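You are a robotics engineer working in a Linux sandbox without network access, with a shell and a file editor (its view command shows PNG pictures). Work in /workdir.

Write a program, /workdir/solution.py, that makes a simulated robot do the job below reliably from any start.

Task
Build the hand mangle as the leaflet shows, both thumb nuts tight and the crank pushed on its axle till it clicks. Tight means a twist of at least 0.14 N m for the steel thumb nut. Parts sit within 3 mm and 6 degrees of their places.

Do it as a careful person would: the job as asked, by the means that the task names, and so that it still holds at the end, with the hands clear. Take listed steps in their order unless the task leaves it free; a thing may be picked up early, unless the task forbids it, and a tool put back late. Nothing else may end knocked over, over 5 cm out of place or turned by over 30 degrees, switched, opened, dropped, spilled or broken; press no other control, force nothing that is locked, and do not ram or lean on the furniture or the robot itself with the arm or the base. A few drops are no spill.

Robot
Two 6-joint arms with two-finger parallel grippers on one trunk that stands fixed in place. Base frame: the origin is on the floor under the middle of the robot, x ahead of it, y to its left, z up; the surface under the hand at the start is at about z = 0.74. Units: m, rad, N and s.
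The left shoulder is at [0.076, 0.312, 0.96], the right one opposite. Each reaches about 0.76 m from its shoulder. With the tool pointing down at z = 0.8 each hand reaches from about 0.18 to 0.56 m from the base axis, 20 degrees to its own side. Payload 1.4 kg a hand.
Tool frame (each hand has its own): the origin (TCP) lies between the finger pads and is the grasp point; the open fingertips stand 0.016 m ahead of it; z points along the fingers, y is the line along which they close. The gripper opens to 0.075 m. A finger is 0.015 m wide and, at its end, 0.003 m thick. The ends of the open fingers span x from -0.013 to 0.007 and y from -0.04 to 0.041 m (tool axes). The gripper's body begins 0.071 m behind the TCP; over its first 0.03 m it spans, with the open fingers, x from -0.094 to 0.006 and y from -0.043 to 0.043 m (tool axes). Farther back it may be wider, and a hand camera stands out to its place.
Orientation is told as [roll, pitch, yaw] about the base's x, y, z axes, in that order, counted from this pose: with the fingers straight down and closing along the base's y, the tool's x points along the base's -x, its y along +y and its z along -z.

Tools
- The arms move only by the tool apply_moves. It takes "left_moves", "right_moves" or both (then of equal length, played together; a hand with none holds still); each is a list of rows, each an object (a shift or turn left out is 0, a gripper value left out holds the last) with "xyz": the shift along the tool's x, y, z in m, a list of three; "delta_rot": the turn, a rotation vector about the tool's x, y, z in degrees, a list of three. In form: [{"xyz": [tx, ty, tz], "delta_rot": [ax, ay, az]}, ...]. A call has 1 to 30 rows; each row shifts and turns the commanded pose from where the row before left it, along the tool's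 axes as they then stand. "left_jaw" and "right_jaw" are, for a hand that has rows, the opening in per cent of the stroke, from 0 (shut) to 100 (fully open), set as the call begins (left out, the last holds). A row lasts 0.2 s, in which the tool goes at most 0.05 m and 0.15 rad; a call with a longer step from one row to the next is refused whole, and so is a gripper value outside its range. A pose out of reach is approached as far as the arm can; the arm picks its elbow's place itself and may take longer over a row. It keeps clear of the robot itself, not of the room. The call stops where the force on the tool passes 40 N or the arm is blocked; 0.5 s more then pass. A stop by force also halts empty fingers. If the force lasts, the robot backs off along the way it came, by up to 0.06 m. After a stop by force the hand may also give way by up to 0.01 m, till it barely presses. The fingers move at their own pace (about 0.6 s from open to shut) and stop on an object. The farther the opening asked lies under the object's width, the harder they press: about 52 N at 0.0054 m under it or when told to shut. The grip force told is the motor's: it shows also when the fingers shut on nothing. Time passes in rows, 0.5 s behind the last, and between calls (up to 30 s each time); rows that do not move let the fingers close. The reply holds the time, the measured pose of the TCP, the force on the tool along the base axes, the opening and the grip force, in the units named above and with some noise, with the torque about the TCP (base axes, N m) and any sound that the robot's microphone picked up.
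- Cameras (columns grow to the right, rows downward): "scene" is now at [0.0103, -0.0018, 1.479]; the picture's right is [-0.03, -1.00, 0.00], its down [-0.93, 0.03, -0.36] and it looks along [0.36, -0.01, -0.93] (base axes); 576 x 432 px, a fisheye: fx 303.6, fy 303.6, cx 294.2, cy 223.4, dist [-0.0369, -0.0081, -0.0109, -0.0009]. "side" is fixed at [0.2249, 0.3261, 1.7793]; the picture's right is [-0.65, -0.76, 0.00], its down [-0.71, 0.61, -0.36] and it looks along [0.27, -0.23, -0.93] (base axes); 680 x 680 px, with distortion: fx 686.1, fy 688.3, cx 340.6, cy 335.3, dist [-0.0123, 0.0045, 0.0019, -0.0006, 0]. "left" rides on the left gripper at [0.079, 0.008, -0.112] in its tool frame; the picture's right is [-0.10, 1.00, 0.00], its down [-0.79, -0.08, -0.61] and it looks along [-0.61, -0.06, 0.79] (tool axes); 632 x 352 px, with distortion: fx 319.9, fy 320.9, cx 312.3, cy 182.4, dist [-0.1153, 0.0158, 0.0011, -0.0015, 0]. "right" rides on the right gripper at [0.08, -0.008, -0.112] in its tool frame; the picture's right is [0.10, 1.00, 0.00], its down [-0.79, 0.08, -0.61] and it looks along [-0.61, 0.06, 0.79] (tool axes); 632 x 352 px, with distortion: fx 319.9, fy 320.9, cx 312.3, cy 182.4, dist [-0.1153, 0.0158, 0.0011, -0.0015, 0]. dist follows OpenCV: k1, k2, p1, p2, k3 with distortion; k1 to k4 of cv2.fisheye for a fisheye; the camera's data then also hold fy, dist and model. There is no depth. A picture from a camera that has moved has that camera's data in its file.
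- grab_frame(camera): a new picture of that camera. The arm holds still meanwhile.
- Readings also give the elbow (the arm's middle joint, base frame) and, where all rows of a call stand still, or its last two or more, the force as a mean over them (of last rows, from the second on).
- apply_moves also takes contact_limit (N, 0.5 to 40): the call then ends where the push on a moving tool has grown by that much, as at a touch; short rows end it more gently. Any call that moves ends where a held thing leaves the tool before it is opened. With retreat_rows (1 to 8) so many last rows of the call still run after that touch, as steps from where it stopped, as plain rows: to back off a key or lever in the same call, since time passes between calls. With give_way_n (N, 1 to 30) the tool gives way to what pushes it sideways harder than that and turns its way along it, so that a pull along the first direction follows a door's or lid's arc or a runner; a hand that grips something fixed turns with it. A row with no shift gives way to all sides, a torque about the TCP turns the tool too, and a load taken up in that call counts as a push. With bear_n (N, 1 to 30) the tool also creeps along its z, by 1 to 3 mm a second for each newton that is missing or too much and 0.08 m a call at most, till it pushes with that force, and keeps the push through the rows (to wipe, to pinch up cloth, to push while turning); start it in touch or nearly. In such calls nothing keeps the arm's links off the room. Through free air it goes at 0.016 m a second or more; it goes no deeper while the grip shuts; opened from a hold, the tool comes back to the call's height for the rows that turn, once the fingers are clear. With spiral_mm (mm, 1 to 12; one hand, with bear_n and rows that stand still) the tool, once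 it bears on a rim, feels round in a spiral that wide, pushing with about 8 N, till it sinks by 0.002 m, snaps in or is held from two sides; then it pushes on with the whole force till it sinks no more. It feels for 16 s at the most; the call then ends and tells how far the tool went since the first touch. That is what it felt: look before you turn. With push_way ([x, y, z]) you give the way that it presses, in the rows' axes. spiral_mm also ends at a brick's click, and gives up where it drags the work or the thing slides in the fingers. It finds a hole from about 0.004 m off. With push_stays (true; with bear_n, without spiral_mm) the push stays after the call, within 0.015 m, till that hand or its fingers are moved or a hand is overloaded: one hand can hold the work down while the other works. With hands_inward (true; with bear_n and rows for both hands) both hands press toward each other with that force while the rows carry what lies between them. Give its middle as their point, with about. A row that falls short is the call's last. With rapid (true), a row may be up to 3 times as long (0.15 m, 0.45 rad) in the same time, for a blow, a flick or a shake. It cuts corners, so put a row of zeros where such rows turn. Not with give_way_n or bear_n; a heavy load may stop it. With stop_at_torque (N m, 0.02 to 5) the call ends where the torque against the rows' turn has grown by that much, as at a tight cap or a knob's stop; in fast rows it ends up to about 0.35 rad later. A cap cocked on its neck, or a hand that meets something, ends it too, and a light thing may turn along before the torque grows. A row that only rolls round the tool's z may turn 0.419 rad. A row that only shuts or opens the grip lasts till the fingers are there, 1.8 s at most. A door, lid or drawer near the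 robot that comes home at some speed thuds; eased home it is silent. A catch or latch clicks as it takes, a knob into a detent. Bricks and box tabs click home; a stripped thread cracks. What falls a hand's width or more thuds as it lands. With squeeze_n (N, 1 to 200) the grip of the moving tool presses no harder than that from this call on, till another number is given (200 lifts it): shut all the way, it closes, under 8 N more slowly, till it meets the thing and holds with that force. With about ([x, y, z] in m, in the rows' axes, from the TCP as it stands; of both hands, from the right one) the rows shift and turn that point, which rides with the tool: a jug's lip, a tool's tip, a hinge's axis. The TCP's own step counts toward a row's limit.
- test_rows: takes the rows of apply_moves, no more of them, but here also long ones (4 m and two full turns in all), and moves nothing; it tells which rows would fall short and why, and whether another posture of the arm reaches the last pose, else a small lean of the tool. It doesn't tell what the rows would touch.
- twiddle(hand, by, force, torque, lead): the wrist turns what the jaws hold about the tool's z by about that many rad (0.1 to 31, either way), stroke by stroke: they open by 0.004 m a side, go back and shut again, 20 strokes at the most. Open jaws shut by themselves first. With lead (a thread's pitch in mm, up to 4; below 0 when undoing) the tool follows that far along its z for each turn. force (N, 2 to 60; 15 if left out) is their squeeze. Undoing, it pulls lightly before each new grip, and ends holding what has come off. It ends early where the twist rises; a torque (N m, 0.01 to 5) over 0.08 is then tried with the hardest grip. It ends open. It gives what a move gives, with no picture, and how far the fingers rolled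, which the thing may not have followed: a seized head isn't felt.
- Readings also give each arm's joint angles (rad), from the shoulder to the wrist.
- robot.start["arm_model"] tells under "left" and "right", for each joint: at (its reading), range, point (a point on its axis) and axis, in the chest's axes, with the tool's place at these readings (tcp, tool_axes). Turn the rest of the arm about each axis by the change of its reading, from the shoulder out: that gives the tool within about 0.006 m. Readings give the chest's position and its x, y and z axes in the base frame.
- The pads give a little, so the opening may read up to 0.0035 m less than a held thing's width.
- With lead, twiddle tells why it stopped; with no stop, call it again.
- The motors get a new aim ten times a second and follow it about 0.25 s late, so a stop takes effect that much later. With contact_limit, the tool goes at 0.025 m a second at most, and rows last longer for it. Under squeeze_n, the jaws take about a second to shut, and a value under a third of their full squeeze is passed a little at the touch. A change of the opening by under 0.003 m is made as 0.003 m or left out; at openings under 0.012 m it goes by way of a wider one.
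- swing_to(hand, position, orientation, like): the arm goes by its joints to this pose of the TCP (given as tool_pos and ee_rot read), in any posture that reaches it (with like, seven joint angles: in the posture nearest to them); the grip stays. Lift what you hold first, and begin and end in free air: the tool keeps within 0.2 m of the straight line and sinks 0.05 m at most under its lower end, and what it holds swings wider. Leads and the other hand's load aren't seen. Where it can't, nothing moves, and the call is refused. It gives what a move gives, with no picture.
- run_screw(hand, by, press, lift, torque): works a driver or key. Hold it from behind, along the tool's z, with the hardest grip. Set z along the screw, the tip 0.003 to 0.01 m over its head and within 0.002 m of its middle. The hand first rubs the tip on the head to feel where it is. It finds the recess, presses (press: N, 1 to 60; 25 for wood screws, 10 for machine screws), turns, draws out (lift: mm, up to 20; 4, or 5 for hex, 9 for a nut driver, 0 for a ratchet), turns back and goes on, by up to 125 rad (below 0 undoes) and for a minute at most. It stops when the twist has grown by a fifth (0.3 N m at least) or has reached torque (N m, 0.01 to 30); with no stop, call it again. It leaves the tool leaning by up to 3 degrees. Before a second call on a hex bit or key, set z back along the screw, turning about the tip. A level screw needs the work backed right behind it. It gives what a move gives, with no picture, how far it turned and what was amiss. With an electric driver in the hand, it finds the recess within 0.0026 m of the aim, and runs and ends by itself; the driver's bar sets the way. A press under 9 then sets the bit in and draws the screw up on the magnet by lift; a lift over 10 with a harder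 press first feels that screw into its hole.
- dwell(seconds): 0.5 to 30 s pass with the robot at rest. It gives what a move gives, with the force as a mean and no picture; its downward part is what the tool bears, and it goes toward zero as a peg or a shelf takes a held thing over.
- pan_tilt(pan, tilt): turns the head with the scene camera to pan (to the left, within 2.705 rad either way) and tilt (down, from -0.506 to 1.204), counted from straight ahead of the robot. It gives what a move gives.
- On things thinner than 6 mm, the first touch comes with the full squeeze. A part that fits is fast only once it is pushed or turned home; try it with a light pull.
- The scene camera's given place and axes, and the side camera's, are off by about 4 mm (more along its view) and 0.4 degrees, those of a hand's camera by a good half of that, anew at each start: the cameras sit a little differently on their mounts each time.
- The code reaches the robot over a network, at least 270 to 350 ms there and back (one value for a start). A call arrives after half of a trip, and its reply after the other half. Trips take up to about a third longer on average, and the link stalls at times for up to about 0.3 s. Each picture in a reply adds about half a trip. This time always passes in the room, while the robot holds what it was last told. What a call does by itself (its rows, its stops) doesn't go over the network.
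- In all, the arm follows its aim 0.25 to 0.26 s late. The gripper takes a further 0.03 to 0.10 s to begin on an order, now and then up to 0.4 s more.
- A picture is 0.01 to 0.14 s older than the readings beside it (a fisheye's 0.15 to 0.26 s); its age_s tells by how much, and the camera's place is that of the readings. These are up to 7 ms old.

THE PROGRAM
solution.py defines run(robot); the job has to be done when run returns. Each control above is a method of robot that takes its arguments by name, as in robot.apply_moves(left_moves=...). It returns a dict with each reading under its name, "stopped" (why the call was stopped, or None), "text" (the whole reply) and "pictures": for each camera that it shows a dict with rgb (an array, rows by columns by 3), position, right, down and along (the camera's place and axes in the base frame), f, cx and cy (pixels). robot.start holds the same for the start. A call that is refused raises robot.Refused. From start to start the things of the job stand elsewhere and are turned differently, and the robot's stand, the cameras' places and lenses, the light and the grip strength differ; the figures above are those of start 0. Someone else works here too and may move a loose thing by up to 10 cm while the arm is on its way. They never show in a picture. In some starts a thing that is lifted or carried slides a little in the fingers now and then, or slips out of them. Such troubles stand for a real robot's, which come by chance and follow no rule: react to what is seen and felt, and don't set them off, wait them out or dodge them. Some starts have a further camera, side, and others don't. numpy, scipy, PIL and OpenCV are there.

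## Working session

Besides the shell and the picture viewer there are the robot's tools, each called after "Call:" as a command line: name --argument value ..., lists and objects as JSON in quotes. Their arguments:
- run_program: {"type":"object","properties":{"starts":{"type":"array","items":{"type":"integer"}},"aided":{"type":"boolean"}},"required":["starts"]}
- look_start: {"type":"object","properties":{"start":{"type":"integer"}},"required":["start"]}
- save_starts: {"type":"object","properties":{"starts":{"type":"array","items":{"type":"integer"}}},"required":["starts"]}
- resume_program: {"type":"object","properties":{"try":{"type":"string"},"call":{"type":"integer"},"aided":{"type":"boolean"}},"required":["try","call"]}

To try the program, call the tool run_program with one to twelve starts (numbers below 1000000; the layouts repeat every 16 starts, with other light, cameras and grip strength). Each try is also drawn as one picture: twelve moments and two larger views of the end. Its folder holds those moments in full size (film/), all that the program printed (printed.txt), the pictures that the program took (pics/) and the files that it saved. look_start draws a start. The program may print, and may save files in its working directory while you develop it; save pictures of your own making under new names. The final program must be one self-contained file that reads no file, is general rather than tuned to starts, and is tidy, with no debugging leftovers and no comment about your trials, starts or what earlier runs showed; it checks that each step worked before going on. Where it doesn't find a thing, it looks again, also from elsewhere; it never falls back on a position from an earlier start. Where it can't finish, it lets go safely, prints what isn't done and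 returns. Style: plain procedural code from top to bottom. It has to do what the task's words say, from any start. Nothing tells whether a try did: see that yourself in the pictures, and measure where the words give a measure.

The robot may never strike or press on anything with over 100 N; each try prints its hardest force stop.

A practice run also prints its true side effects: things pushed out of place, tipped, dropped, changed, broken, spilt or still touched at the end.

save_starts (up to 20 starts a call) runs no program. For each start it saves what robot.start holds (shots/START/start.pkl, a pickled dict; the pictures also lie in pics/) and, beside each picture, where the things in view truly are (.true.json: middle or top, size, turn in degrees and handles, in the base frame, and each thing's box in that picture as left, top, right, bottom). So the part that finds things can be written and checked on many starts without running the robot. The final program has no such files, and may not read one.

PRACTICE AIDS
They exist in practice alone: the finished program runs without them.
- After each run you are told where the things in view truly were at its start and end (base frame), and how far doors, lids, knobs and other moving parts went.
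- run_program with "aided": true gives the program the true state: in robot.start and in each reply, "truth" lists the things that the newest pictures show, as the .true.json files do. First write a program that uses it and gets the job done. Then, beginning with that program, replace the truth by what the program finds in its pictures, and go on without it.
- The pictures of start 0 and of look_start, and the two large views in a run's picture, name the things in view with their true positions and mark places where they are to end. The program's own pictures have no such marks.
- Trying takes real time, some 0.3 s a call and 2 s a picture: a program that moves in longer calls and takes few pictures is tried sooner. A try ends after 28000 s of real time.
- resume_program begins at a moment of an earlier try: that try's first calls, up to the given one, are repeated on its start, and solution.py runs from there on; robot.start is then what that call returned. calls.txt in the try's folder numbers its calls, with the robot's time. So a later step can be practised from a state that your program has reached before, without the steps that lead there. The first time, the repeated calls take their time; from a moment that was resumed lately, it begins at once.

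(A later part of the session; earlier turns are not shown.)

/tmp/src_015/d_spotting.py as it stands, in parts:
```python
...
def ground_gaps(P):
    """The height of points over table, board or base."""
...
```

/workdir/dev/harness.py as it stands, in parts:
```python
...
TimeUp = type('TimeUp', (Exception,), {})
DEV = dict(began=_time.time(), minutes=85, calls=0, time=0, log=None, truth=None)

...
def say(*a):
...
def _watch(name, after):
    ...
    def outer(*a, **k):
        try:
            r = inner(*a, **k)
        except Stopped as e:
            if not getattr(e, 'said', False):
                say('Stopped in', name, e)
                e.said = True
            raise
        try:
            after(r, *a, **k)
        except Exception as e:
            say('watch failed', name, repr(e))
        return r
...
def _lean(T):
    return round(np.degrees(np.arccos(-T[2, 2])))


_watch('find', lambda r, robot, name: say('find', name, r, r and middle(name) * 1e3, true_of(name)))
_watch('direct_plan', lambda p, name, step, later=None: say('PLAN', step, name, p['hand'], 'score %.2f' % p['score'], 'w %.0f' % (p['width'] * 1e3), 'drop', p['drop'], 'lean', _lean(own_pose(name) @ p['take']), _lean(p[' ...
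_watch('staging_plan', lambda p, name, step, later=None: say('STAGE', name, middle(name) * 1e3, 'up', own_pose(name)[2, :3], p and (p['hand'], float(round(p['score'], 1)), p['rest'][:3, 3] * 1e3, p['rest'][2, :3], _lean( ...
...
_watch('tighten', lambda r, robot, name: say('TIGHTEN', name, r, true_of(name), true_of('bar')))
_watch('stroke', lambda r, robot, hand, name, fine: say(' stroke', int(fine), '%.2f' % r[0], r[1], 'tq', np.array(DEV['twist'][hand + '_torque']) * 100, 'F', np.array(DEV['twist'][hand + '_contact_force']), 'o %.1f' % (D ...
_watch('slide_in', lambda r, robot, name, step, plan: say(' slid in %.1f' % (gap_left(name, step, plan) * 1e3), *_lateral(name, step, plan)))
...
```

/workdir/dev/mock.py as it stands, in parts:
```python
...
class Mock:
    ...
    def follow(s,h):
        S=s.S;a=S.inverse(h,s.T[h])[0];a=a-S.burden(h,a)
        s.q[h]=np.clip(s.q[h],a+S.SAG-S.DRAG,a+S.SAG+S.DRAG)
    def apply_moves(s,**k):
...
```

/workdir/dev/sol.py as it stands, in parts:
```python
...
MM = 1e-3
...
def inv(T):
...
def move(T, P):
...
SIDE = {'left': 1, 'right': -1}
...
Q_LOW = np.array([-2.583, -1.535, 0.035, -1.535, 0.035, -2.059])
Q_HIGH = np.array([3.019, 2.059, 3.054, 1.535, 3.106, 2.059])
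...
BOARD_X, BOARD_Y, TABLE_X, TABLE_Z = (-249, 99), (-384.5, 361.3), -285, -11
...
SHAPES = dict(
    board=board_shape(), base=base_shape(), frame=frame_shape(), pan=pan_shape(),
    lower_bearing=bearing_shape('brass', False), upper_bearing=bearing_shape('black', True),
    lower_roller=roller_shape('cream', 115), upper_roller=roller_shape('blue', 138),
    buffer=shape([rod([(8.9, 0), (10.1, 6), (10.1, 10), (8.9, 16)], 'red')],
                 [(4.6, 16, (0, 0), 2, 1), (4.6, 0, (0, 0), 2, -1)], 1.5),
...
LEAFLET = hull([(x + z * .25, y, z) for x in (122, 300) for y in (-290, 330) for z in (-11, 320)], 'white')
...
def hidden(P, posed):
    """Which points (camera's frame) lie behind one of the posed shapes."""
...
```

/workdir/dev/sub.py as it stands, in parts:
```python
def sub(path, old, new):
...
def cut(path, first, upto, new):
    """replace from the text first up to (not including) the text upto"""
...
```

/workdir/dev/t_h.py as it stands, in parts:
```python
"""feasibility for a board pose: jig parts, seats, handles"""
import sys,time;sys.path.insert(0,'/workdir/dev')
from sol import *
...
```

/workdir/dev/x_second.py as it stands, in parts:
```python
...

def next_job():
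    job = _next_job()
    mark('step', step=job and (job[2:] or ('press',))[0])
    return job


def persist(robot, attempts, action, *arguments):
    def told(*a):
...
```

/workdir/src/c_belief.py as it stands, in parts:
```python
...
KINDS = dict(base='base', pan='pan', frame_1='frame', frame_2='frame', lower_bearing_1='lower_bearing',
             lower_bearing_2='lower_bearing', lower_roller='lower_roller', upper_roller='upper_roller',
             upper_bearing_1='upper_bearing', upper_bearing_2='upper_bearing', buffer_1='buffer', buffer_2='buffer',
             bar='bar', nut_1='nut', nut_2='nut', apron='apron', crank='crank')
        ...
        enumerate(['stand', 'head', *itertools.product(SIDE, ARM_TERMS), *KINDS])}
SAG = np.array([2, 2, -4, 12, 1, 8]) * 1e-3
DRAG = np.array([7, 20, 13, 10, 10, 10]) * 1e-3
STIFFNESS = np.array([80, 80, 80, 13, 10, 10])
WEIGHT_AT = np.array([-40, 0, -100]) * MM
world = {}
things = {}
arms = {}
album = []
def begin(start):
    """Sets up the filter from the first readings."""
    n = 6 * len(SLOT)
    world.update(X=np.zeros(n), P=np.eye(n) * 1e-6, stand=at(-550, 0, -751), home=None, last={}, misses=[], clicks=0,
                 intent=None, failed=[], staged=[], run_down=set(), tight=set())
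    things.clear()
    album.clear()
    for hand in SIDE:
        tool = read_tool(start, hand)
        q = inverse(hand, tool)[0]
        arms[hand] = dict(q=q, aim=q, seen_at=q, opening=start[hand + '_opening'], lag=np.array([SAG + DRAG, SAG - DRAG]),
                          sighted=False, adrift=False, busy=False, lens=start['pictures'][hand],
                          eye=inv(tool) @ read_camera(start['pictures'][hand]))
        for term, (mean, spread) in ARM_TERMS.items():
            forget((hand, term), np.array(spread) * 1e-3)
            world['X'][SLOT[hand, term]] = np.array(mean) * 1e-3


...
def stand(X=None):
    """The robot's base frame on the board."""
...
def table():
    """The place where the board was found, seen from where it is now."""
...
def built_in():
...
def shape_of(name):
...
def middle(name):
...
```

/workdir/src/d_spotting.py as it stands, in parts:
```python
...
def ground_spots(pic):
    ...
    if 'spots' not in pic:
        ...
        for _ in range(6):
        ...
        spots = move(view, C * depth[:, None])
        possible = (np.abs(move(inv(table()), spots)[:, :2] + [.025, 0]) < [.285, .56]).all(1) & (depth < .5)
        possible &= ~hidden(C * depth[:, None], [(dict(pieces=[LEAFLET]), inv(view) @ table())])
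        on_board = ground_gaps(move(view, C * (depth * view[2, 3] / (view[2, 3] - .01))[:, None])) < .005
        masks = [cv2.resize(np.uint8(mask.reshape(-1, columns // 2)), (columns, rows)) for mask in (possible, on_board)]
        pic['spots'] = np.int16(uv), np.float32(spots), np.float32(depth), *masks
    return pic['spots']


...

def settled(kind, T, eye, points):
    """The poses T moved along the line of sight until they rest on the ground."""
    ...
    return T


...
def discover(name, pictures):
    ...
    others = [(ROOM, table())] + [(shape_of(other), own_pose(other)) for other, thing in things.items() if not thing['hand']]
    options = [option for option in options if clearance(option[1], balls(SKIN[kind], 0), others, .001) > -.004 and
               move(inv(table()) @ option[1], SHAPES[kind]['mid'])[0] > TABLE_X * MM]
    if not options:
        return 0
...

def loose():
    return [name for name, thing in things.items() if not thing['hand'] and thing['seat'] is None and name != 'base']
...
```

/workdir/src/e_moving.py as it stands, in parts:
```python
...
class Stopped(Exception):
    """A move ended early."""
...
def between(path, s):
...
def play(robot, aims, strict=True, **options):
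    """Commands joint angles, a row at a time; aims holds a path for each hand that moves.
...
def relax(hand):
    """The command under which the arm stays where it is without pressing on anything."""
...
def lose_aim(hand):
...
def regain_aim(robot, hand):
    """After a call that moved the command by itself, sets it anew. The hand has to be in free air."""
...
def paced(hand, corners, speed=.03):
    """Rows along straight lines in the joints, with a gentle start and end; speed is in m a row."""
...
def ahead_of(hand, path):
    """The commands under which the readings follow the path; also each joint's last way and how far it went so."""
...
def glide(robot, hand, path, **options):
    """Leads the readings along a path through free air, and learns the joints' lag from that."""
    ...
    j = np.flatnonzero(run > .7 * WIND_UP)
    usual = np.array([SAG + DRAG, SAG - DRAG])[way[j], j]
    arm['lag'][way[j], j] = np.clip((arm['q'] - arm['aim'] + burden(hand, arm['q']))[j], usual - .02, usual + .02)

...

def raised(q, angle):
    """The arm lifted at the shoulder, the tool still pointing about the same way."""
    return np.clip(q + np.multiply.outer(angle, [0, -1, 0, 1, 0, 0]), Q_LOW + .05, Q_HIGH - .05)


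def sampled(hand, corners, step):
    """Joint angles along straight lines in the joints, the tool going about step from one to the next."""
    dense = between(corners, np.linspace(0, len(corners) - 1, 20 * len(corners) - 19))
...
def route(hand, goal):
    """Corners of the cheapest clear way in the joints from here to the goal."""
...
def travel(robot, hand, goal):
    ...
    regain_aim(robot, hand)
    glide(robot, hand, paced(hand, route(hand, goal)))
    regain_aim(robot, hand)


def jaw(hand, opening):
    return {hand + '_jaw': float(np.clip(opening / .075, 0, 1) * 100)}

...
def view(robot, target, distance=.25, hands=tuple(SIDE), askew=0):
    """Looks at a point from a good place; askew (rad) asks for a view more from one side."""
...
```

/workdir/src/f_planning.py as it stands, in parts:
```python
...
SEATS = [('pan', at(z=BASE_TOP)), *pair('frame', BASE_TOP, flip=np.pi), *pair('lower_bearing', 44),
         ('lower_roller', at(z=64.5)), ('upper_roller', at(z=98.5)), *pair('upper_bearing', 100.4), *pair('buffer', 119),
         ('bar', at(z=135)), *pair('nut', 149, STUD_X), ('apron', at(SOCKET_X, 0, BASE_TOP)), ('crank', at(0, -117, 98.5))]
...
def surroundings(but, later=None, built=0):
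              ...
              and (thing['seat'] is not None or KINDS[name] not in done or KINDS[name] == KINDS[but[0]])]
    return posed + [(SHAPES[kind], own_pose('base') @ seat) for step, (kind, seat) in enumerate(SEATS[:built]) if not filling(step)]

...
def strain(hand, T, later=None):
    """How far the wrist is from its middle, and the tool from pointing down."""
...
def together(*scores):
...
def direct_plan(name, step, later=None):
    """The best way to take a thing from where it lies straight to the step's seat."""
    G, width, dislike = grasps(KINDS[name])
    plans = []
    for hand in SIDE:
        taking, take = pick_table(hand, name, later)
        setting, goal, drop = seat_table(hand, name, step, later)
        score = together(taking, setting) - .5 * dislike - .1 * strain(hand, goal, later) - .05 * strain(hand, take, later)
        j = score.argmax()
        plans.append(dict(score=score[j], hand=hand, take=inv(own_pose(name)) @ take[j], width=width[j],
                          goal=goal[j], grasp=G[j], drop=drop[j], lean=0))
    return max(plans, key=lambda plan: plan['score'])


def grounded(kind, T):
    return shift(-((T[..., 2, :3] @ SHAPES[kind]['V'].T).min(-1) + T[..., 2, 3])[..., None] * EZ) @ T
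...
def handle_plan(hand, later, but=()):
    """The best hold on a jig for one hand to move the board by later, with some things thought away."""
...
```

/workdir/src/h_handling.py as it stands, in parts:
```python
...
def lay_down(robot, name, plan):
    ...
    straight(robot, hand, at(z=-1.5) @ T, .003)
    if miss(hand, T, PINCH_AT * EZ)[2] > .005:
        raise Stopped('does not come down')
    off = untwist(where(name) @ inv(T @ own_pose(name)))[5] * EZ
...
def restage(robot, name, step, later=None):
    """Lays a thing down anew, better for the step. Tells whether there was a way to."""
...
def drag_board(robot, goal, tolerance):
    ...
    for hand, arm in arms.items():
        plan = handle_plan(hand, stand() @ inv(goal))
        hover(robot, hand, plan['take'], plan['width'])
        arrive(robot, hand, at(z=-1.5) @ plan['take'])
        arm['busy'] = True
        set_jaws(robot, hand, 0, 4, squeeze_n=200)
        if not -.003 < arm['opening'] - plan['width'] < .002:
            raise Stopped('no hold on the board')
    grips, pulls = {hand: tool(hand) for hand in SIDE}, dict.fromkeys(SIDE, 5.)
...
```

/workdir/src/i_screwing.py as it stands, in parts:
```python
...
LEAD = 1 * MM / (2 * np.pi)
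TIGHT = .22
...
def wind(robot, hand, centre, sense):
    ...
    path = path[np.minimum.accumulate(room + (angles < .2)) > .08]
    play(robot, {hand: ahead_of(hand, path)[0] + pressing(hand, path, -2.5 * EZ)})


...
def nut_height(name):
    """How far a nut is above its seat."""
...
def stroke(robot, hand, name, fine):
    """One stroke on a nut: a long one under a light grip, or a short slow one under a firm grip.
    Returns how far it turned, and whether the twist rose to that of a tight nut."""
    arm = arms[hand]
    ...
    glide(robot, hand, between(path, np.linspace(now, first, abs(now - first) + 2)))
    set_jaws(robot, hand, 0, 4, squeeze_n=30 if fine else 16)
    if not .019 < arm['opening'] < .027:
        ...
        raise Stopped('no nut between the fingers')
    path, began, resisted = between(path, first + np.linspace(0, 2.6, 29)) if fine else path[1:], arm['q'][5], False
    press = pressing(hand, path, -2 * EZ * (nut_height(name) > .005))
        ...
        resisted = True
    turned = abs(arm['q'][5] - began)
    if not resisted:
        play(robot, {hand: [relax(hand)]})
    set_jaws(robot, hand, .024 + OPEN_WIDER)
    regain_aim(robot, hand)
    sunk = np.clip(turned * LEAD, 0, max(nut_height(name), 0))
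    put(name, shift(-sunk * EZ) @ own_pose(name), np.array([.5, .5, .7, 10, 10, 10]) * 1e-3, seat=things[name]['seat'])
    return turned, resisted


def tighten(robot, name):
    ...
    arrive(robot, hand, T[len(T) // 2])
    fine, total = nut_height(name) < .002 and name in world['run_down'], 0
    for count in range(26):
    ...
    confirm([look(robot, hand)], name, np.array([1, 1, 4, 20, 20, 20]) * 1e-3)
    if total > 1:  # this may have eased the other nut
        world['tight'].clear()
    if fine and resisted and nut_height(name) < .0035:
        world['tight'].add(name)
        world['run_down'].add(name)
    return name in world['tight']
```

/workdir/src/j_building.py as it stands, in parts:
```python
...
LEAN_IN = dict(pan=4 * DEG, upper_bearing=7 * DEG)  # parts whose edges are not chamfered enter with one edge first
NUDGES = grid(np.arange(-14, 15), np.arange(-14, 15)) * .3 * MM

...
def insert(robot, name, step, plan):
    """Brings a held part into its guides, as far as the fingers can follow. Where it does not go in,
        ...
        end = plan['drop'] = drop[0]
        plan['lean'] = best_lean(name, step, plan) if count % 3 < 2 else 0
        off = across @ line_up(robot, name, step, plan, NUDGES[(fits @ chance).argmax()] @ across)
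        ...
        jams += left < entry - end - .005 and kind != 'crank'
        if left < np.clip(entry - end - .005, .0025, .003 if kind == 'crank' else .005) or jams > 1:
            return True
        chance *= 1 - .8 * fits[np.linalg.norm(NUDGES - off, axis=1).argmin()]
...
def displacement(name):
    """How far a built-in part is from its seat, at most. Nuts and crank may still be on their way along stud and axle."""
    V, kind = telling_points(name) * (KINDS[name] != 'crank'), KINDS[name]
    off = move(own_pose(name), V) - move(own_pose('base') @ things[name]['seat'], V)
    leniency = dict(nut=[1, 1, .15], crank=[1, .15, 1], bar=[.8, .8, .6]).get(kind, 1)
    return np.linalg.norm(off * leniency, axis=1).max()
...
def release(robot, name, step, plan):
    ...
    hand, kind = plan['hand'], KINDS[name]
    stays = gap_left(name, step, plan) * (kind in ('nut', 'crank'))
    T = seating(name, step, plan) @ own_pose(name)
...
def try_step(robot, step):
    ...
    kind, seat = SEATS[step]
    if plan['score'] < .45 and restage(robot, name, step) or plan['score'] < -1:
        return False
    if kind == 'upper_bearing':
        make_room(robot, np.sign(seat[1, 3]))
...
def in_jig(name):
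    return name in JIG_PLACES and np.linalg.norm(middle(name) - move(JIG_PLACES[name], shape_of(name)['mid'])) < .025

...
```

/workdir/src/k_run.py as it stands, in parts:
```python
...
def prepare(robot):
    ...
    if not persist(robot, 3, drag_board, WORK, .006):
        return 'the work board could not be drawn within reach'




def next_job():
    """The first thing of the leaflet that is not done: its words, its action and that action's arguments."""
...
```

```bash
cd /workdir/dev; cat > /tmp/e.py <<'E'
import sys; sys.path.insert(0,'/workdir/dev')
from sub import *
# lag
sub('src/c_belief.py','''SAG = np.array([2, 2, -4, 12, 1, 8]) * 1e-3
DRAG = np.array([7, 20, 13, 10, 10, 10]) * 1e-3
''','''USUAL_LAG = np.array([[5, 18, 17, 11, 13, 11], [-4, -19, -11, -11, -13, -12]]) * 1e-3  # turning back, and on
''')
sub('src/c_belief.py',"lag=np.array([SAG + DRAG, SAG - DRAG]),","lag=USUAL_LAG.copy(),")
sub('src/e_moving.py','''    usual = np.array([SAG + DRAG, SAG - DRAG])[way[j], j]
''','''    usual = USUAL_LAG[way[j], j]
''')
sub('src/e_moving.py',"usual - .02, usual + .02)","usual - .03, usual + .03)")
sub('src/e_moving.py','''    glide(robot, hand, paced(hand, route(hand, goal)))
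    regain_aim(robot, hand)
''','''    glide(robot, hand, paced(hand, route(hand, goal)))
    if np.abs(arms[hand]['lag'] - USUAL_LAG).max() > .014:  # the command may not be where it is thought to be
        arms[hand]['lag'] = USUAL_LAG.copy()
        lose_aim(hand)
    regain_aim(robot, hand)
''')
cut('src/e_moving.py','def raised(q, angle):','def sampled','''def raised(q, angle):
    """The arm lifted at the shoulder and, if it is folded, at the elbow; the tool still points about the same way."""
    elbow = np.clip(q[2] - 1.7, 0, .8)
    return np.clip(q + angle * np.array([0, -1, -elbow, 1 + elbow, 0, 0]), Q_LOW + .05, Q_HIGH - .05)


''')
sub('dev/mock.py',"a+S.SAG-S.DRAG,a+S.SAG+S.DRAG","a+S.USUAL_LAG[1],a+S.USUAL_LAG[0]")
# overhang
cut('src/d_spotting.py',"        possible = (np.abs(move(inv(table()), spots)","        masks =",'''        on_board = ground_gaps(move(view, C * (depth * view[2, 3] / (view[2, 3] - .01))[:, None])) < .005
        possible = (on_board | (np.abs(move(inv(table()), spots)[:, :2] + [.025, 0]) < [.285, .56]).all(1)) & (depth < .5)
        possible &= ~hidden(C * depth[:, None], [(dict(pieces=[LEAFLET]), inv(view) @ table())])
''')
sub('src/d_spotting.py','''.001) > -.004 and
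               move(inv(table()) @ option[1], SHAPES[kind]['mid'])[0] > TABLE_X * MM]
''','''.001) > -.004 and
               borne(move(option[1], SHAPES[kind]['mid']))]
''')
sub('src/d_spotting.py','''def settled(kind''','''def borne(point):
    """Whether the board or the table is under a point."""
    return ground_gaps(point * [1, 1, 0]) < .005 or move(inv(table()), point)[0] > TABLE_X * MM


def settled(kind''')
# laying down, board grip
sub('src/h_handling.py',"[2] > .005:\n        raise Stopped('does not come down')","[2] > .004 + shape_of(name)['radius'] / 10:\n        raise Stopped('does not come down')")
sub('src/h_handling.py','''        plan = handle_plan(hand, stand() @ inv(goal))
''','''        plan = handle_plan(hand, stand() @ inv(goal))
        if plan['score'] < 0:
            raise Stopped('no room to take hold of the board')
''')
sub('src/h_handling.py',"if not -.003 < arm['opening'] - plan['width'] < .002:\n            raise Stopped('no hold","if abs(arm['opening'] - plan['width']) > .0045:\n            raise Stopped('no hold")
# buffers, rollers
sub('src/j_building.py','''        if left < np.clip(entry - end - .005, .0025, .003 if kind == 'crank' else .005) or jams > 1:
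''','''        if left < NEAR_ENOUGH.get(kind, .005) or jams > 1:
''')
sub('src/j_building.py','''NUDGES = ''','''NEAR_ENOUGH = dict(pan=.0025, nut=.0025, crank=.003, upper_bearing=.004, buffer=.007)  # the bar presses the buffers home
NUDGES = ''')
sub('src/j_building.py','''    """How far a built-in part is from its seat, at most. Nuts and crank may still be on their way along stud and axle."""''',
'''    """How far a built-in part is from its seat, at most. Along its stud, pin or axle it may still be on its way."""''')
sub('src/j_building.py',"dict(nut=[1, 1, .15], crank=[1, .15, 1], bar=[.8, .8, .6]).get(kind, 1)","dict(nut=[1, 1, .15], buffer=[.6, .6, .3], crank=[1, .15, 1], bar=[.8, .8, .6],\n                    lower_roller=[1, .6, 1], upper_roller=[1, .5, 1]).get(kind, 1)")
sub('src/j_building.py',"(kind in ('nut', 'crank'))","(kind in ('nut', 'buffer', 'crank'))")
# restaging only where it helps
sub('src/f_planning.py','''        score = together(taking, setting) - .5 * dislike - .1 * strain(hand, goal, later) - .05 * strain(hand, take, later)
        j = score.argmax()
''','''        cost = .5 * dislike + .1 * strain(hand, goal, later)
        score = together(taking, setting) - cost - .05 * strain(hand, take, later)
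        j, ideal = score.argmax(), max(ideal, (together(np.ones(len(G)), setting) - cost).max())
''')
sub('src/f_planning.py','''    plans = []
    for hand in SIDE:
        taking, take = pick_table''','''    plans, ideal = [], -9
    for hand in SIDE:
        taking, take = pick_table''')
sub('src/f_planning.py','''    return max(plans, key=lambda plan: plan['score'])


def grounded''','''    return dict(max(plans, key=lambda plan: plan['score']), ideal=ideal)


def grounded''')
sub('src/f_planning.py','''    """The best way to take a thing from where it lies straight to the step's seat."""''','''    """The best way to take a thing from where it lies straight to the step's seat; also the score if it lay ideally."""''')
sub('src/j_building.py','''    if plan['score'] < .45 and restage(robot, name, step) or plan['score'] < -1:
        return False
''','''    wanted = min(.45, plan['ideal'] - .3) - .15 * world['staged'].count((name, 0))
    if plan['score'] < max(wanted, -1) and restage(robot, name, step):
        return False
    if plan['score'] < -1:
        doubt(name)
        return False
''')
sub('src/d_spotting.py','''def loose():''','''def doubt(name):
    """Gives up where a thing was thought to be, so that it is sought anew."""
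    world['misses'].append((KINDS[name], middle(name)))
    del things[name]
    album.clear()


def loose():''')
# nuts
sub('src/i_screwing.py',"squeeze_n=30 if fine else 16","squeeze_n=42 if fine else 16")
cut('src/i_screwing.py',"    try:\n        play(robot, {hand: ahead_of","    except Stopped",'''    try:
        reply = play(robot, {hand: ahead_of(hand, path)[0] + press}, stop_at_torque=TIGHT)
        resisted = reply[hand + '_torque'][2] > TIGHT + .07
        play(robot, {hand: [relax(hand)]})
''')
sub('src/i_screwing.py','''    if not resisted:
        play(robot, {hand: [relax(hand)]})
''','')
sub('src/i_screwing.py',"path, began, resisted = between(path, first + np.linspace(0, 2.6, 29)) if fine else path[1:], arm['q'][5], False","path, began = between(path, first + np.linspace(0, 2.6, 29)) if fine else path[1:], arm['q'][5]")
cut('src/i_screwing.py',"    fine, total = nut_height(name) < .002","        if count % 3",'''    fine = nut_height(name) < .0008
    for count in range(30):
        resisted = stroke(robot, hand, name, fine)
        if fine and resisted:
            break
        fine = resisted or not fine and (nut_height(name) < .0006 or count > 14)
''')
cut('src/i_screwing.py',"    if total > 1:","    return name in",'''    if fine and resisted and nut_height(name) < .0035:
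        world['tight'].add(name)
''')
sub('src/i_screwing.py',"    return turned, resisted\n","    return resisted\n")
sub('src/i_screwing.py','''    Returns how far it turned, and whether the twist rose to that of a tight nut."""''','''    Tells whether the twist rose to that of a tight nut."""''')
sub('src/i_screwing.py','''    turned = abs(arm['q'][5] - began)
''','''    sunk = np.clip(abs(arm['q'][5] - began) * LEAD, 0, max(nut_height(name), 0))
''')
sub('src/i_screwing.py','''    sunk = np.clip(turned * LEAD, 0, max(nut_height(name), 0))
''','')
sub('src/c_belief.py',"staged=[], run_down=set(), tight=set())","staged=[], tight=set())")
cut('src/k_run.py',"def next_job():","        if not filling",'''def next_job():
    """The first thing of the leaflet that is not done: its words, its action and that action's arguments."""
    for step, (kind, seat) in enumerate(SEATS):
        for name in built_in() if kind == 'apron' else []:
            if KINDS[name] == 'nut' and name not in world['tight']:
                return 'tightening the thumb nut', tighten, name
''')
sub('src/k_run.py',"within reach'\n\n\n\n\n","within reach'\n\n\n")
sub('dev/harness.py',"say(' stroke', int(fine), '%.2f' % r[0], r[1], ","say(' stroke', int(fine), r, ")
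sub('dev/harness.py',"np.arccos(-T[2, 2])))","np.arccos(np.clip(-T[2, 2], -1, 1))))")
sub('dev/harness.py',"'score %.2f' % p['score'],","'score %.2f/%.2f' % (p['score'], p['ideal']),")
sub('dev/harness.py',"minutes=85","minutes=115")
E
python3 /tmp/e.py; cd ..; ./mk dev/harness.py dev/x_second.py
sed -n 45,102p src/i_screwing.py
```

```text
2885 solution.py
    now, first = np.abs(path[:, 5] - arm['q'][5]).argmin(), fine * (len(path) // 2)
    glide(robot, hand, between(path, np.linspace(now, first, abs(now - first) + 2)))
    set_jaws(robot, hand, 0, 4, squeeze_n=42 if fine else 16)
    if not .019 < arm['opening'] < .027:
        things[name]['seat'] = None
        raise Stopped('no nut between the fingers')
    path, began = between(path, first + np.linspace(0, 2.6, 29)) if fine else path[1:], arm['q'][5]
    press = pressing(hand, path, -2 * EZ * (nut_height(name) > .005))
    press[-3:] = 0
    try:
        reply = play(robot, {hand: ahead_of(hand, path)[0] + press}, stop_at_torque=TIGHT)
        resisted = reply[hand + '_torque'][2] > TIGHT + .07
        play(robot, {hand: [relax(hand)]})
    except Stopped as stop:
        if any(word in str(stop) for word in ('held back', 'blocked', 'passed its limit')):
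            raise
        resisted = True
    sunk = np.clip(abs(arm['q'][5] - began) * LEAD, 0, max(nut_height(name), 0))
    set_jaws(robot, hand, .024 + OPEN_WIDER)
    regain_aim(robot, hand)
    put(name, shift(-sunk * EZ) @ own_pose(name), np.array([.5, .5, .7, 10, 10, 10]) * 1e-3, seat=things[name]['seat'])
    return resisted


def tighten(robot, name):
    """Runs a nut down and turns it till it is tight. Tells whether it is."""
    hand = 'left' if middle(name)[1] > 0 else 'right'
    T = stroke_poses(hand, name)
    hover(robot, hand, T[len(T) // 2], .024)
    T = stroke_poses(hand, name)
    arms[hand]['busy'] = True
    arrive(robot, hand, T[len(T) // 2])
    fine = nut_height(name) < .0008
    for count in range(30):
        resisted = stroke(robot, hand, name, fine)
        if fine and resisted:
            break
        fine = resisted or not fine and (nut_height(name) < .0006 or count > 14)
        if count % 3 == 2:
            jolt(.5)
            look(robot, hand)
    let_go(robot, hand, .024 + OPEN_WIDER)
    arms[hand]['busy'] = False
    jolt(.7)
    for other in built_in():
        if KINDS[other] in ('bar', 'buffer', 'nut'):
            unsettle(other, np.array([.3, .3, 1.5, 15, 15, 3]) * 1e-3)
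    confirm([look(robot, hand)], name, np.array([1, 1, 4, 20, 20, 20]) * 1e-3)
    if fine and resisted and nut_height(name) < .0035:
        world['tight'].add(name)
    return name in world['tight']
```

```bash
cd /workdir && wc -l src/*.py
```

```text
   154 src/a_geometry.py
   174 src/b_shapes.py
   167 src/c_belief.py
   359 src/d_seeing.py
   345 src/d_spotting.py
   403 src/e_moving.py
   290 src/f_planning.py
    62 src/g_start.py
   194 src/h_handling.py
    77 src/i_pressing.py
    97 src/i_screwing.py
   298 src/j_building.py
    60 src/k_run.py
  2680 total
```

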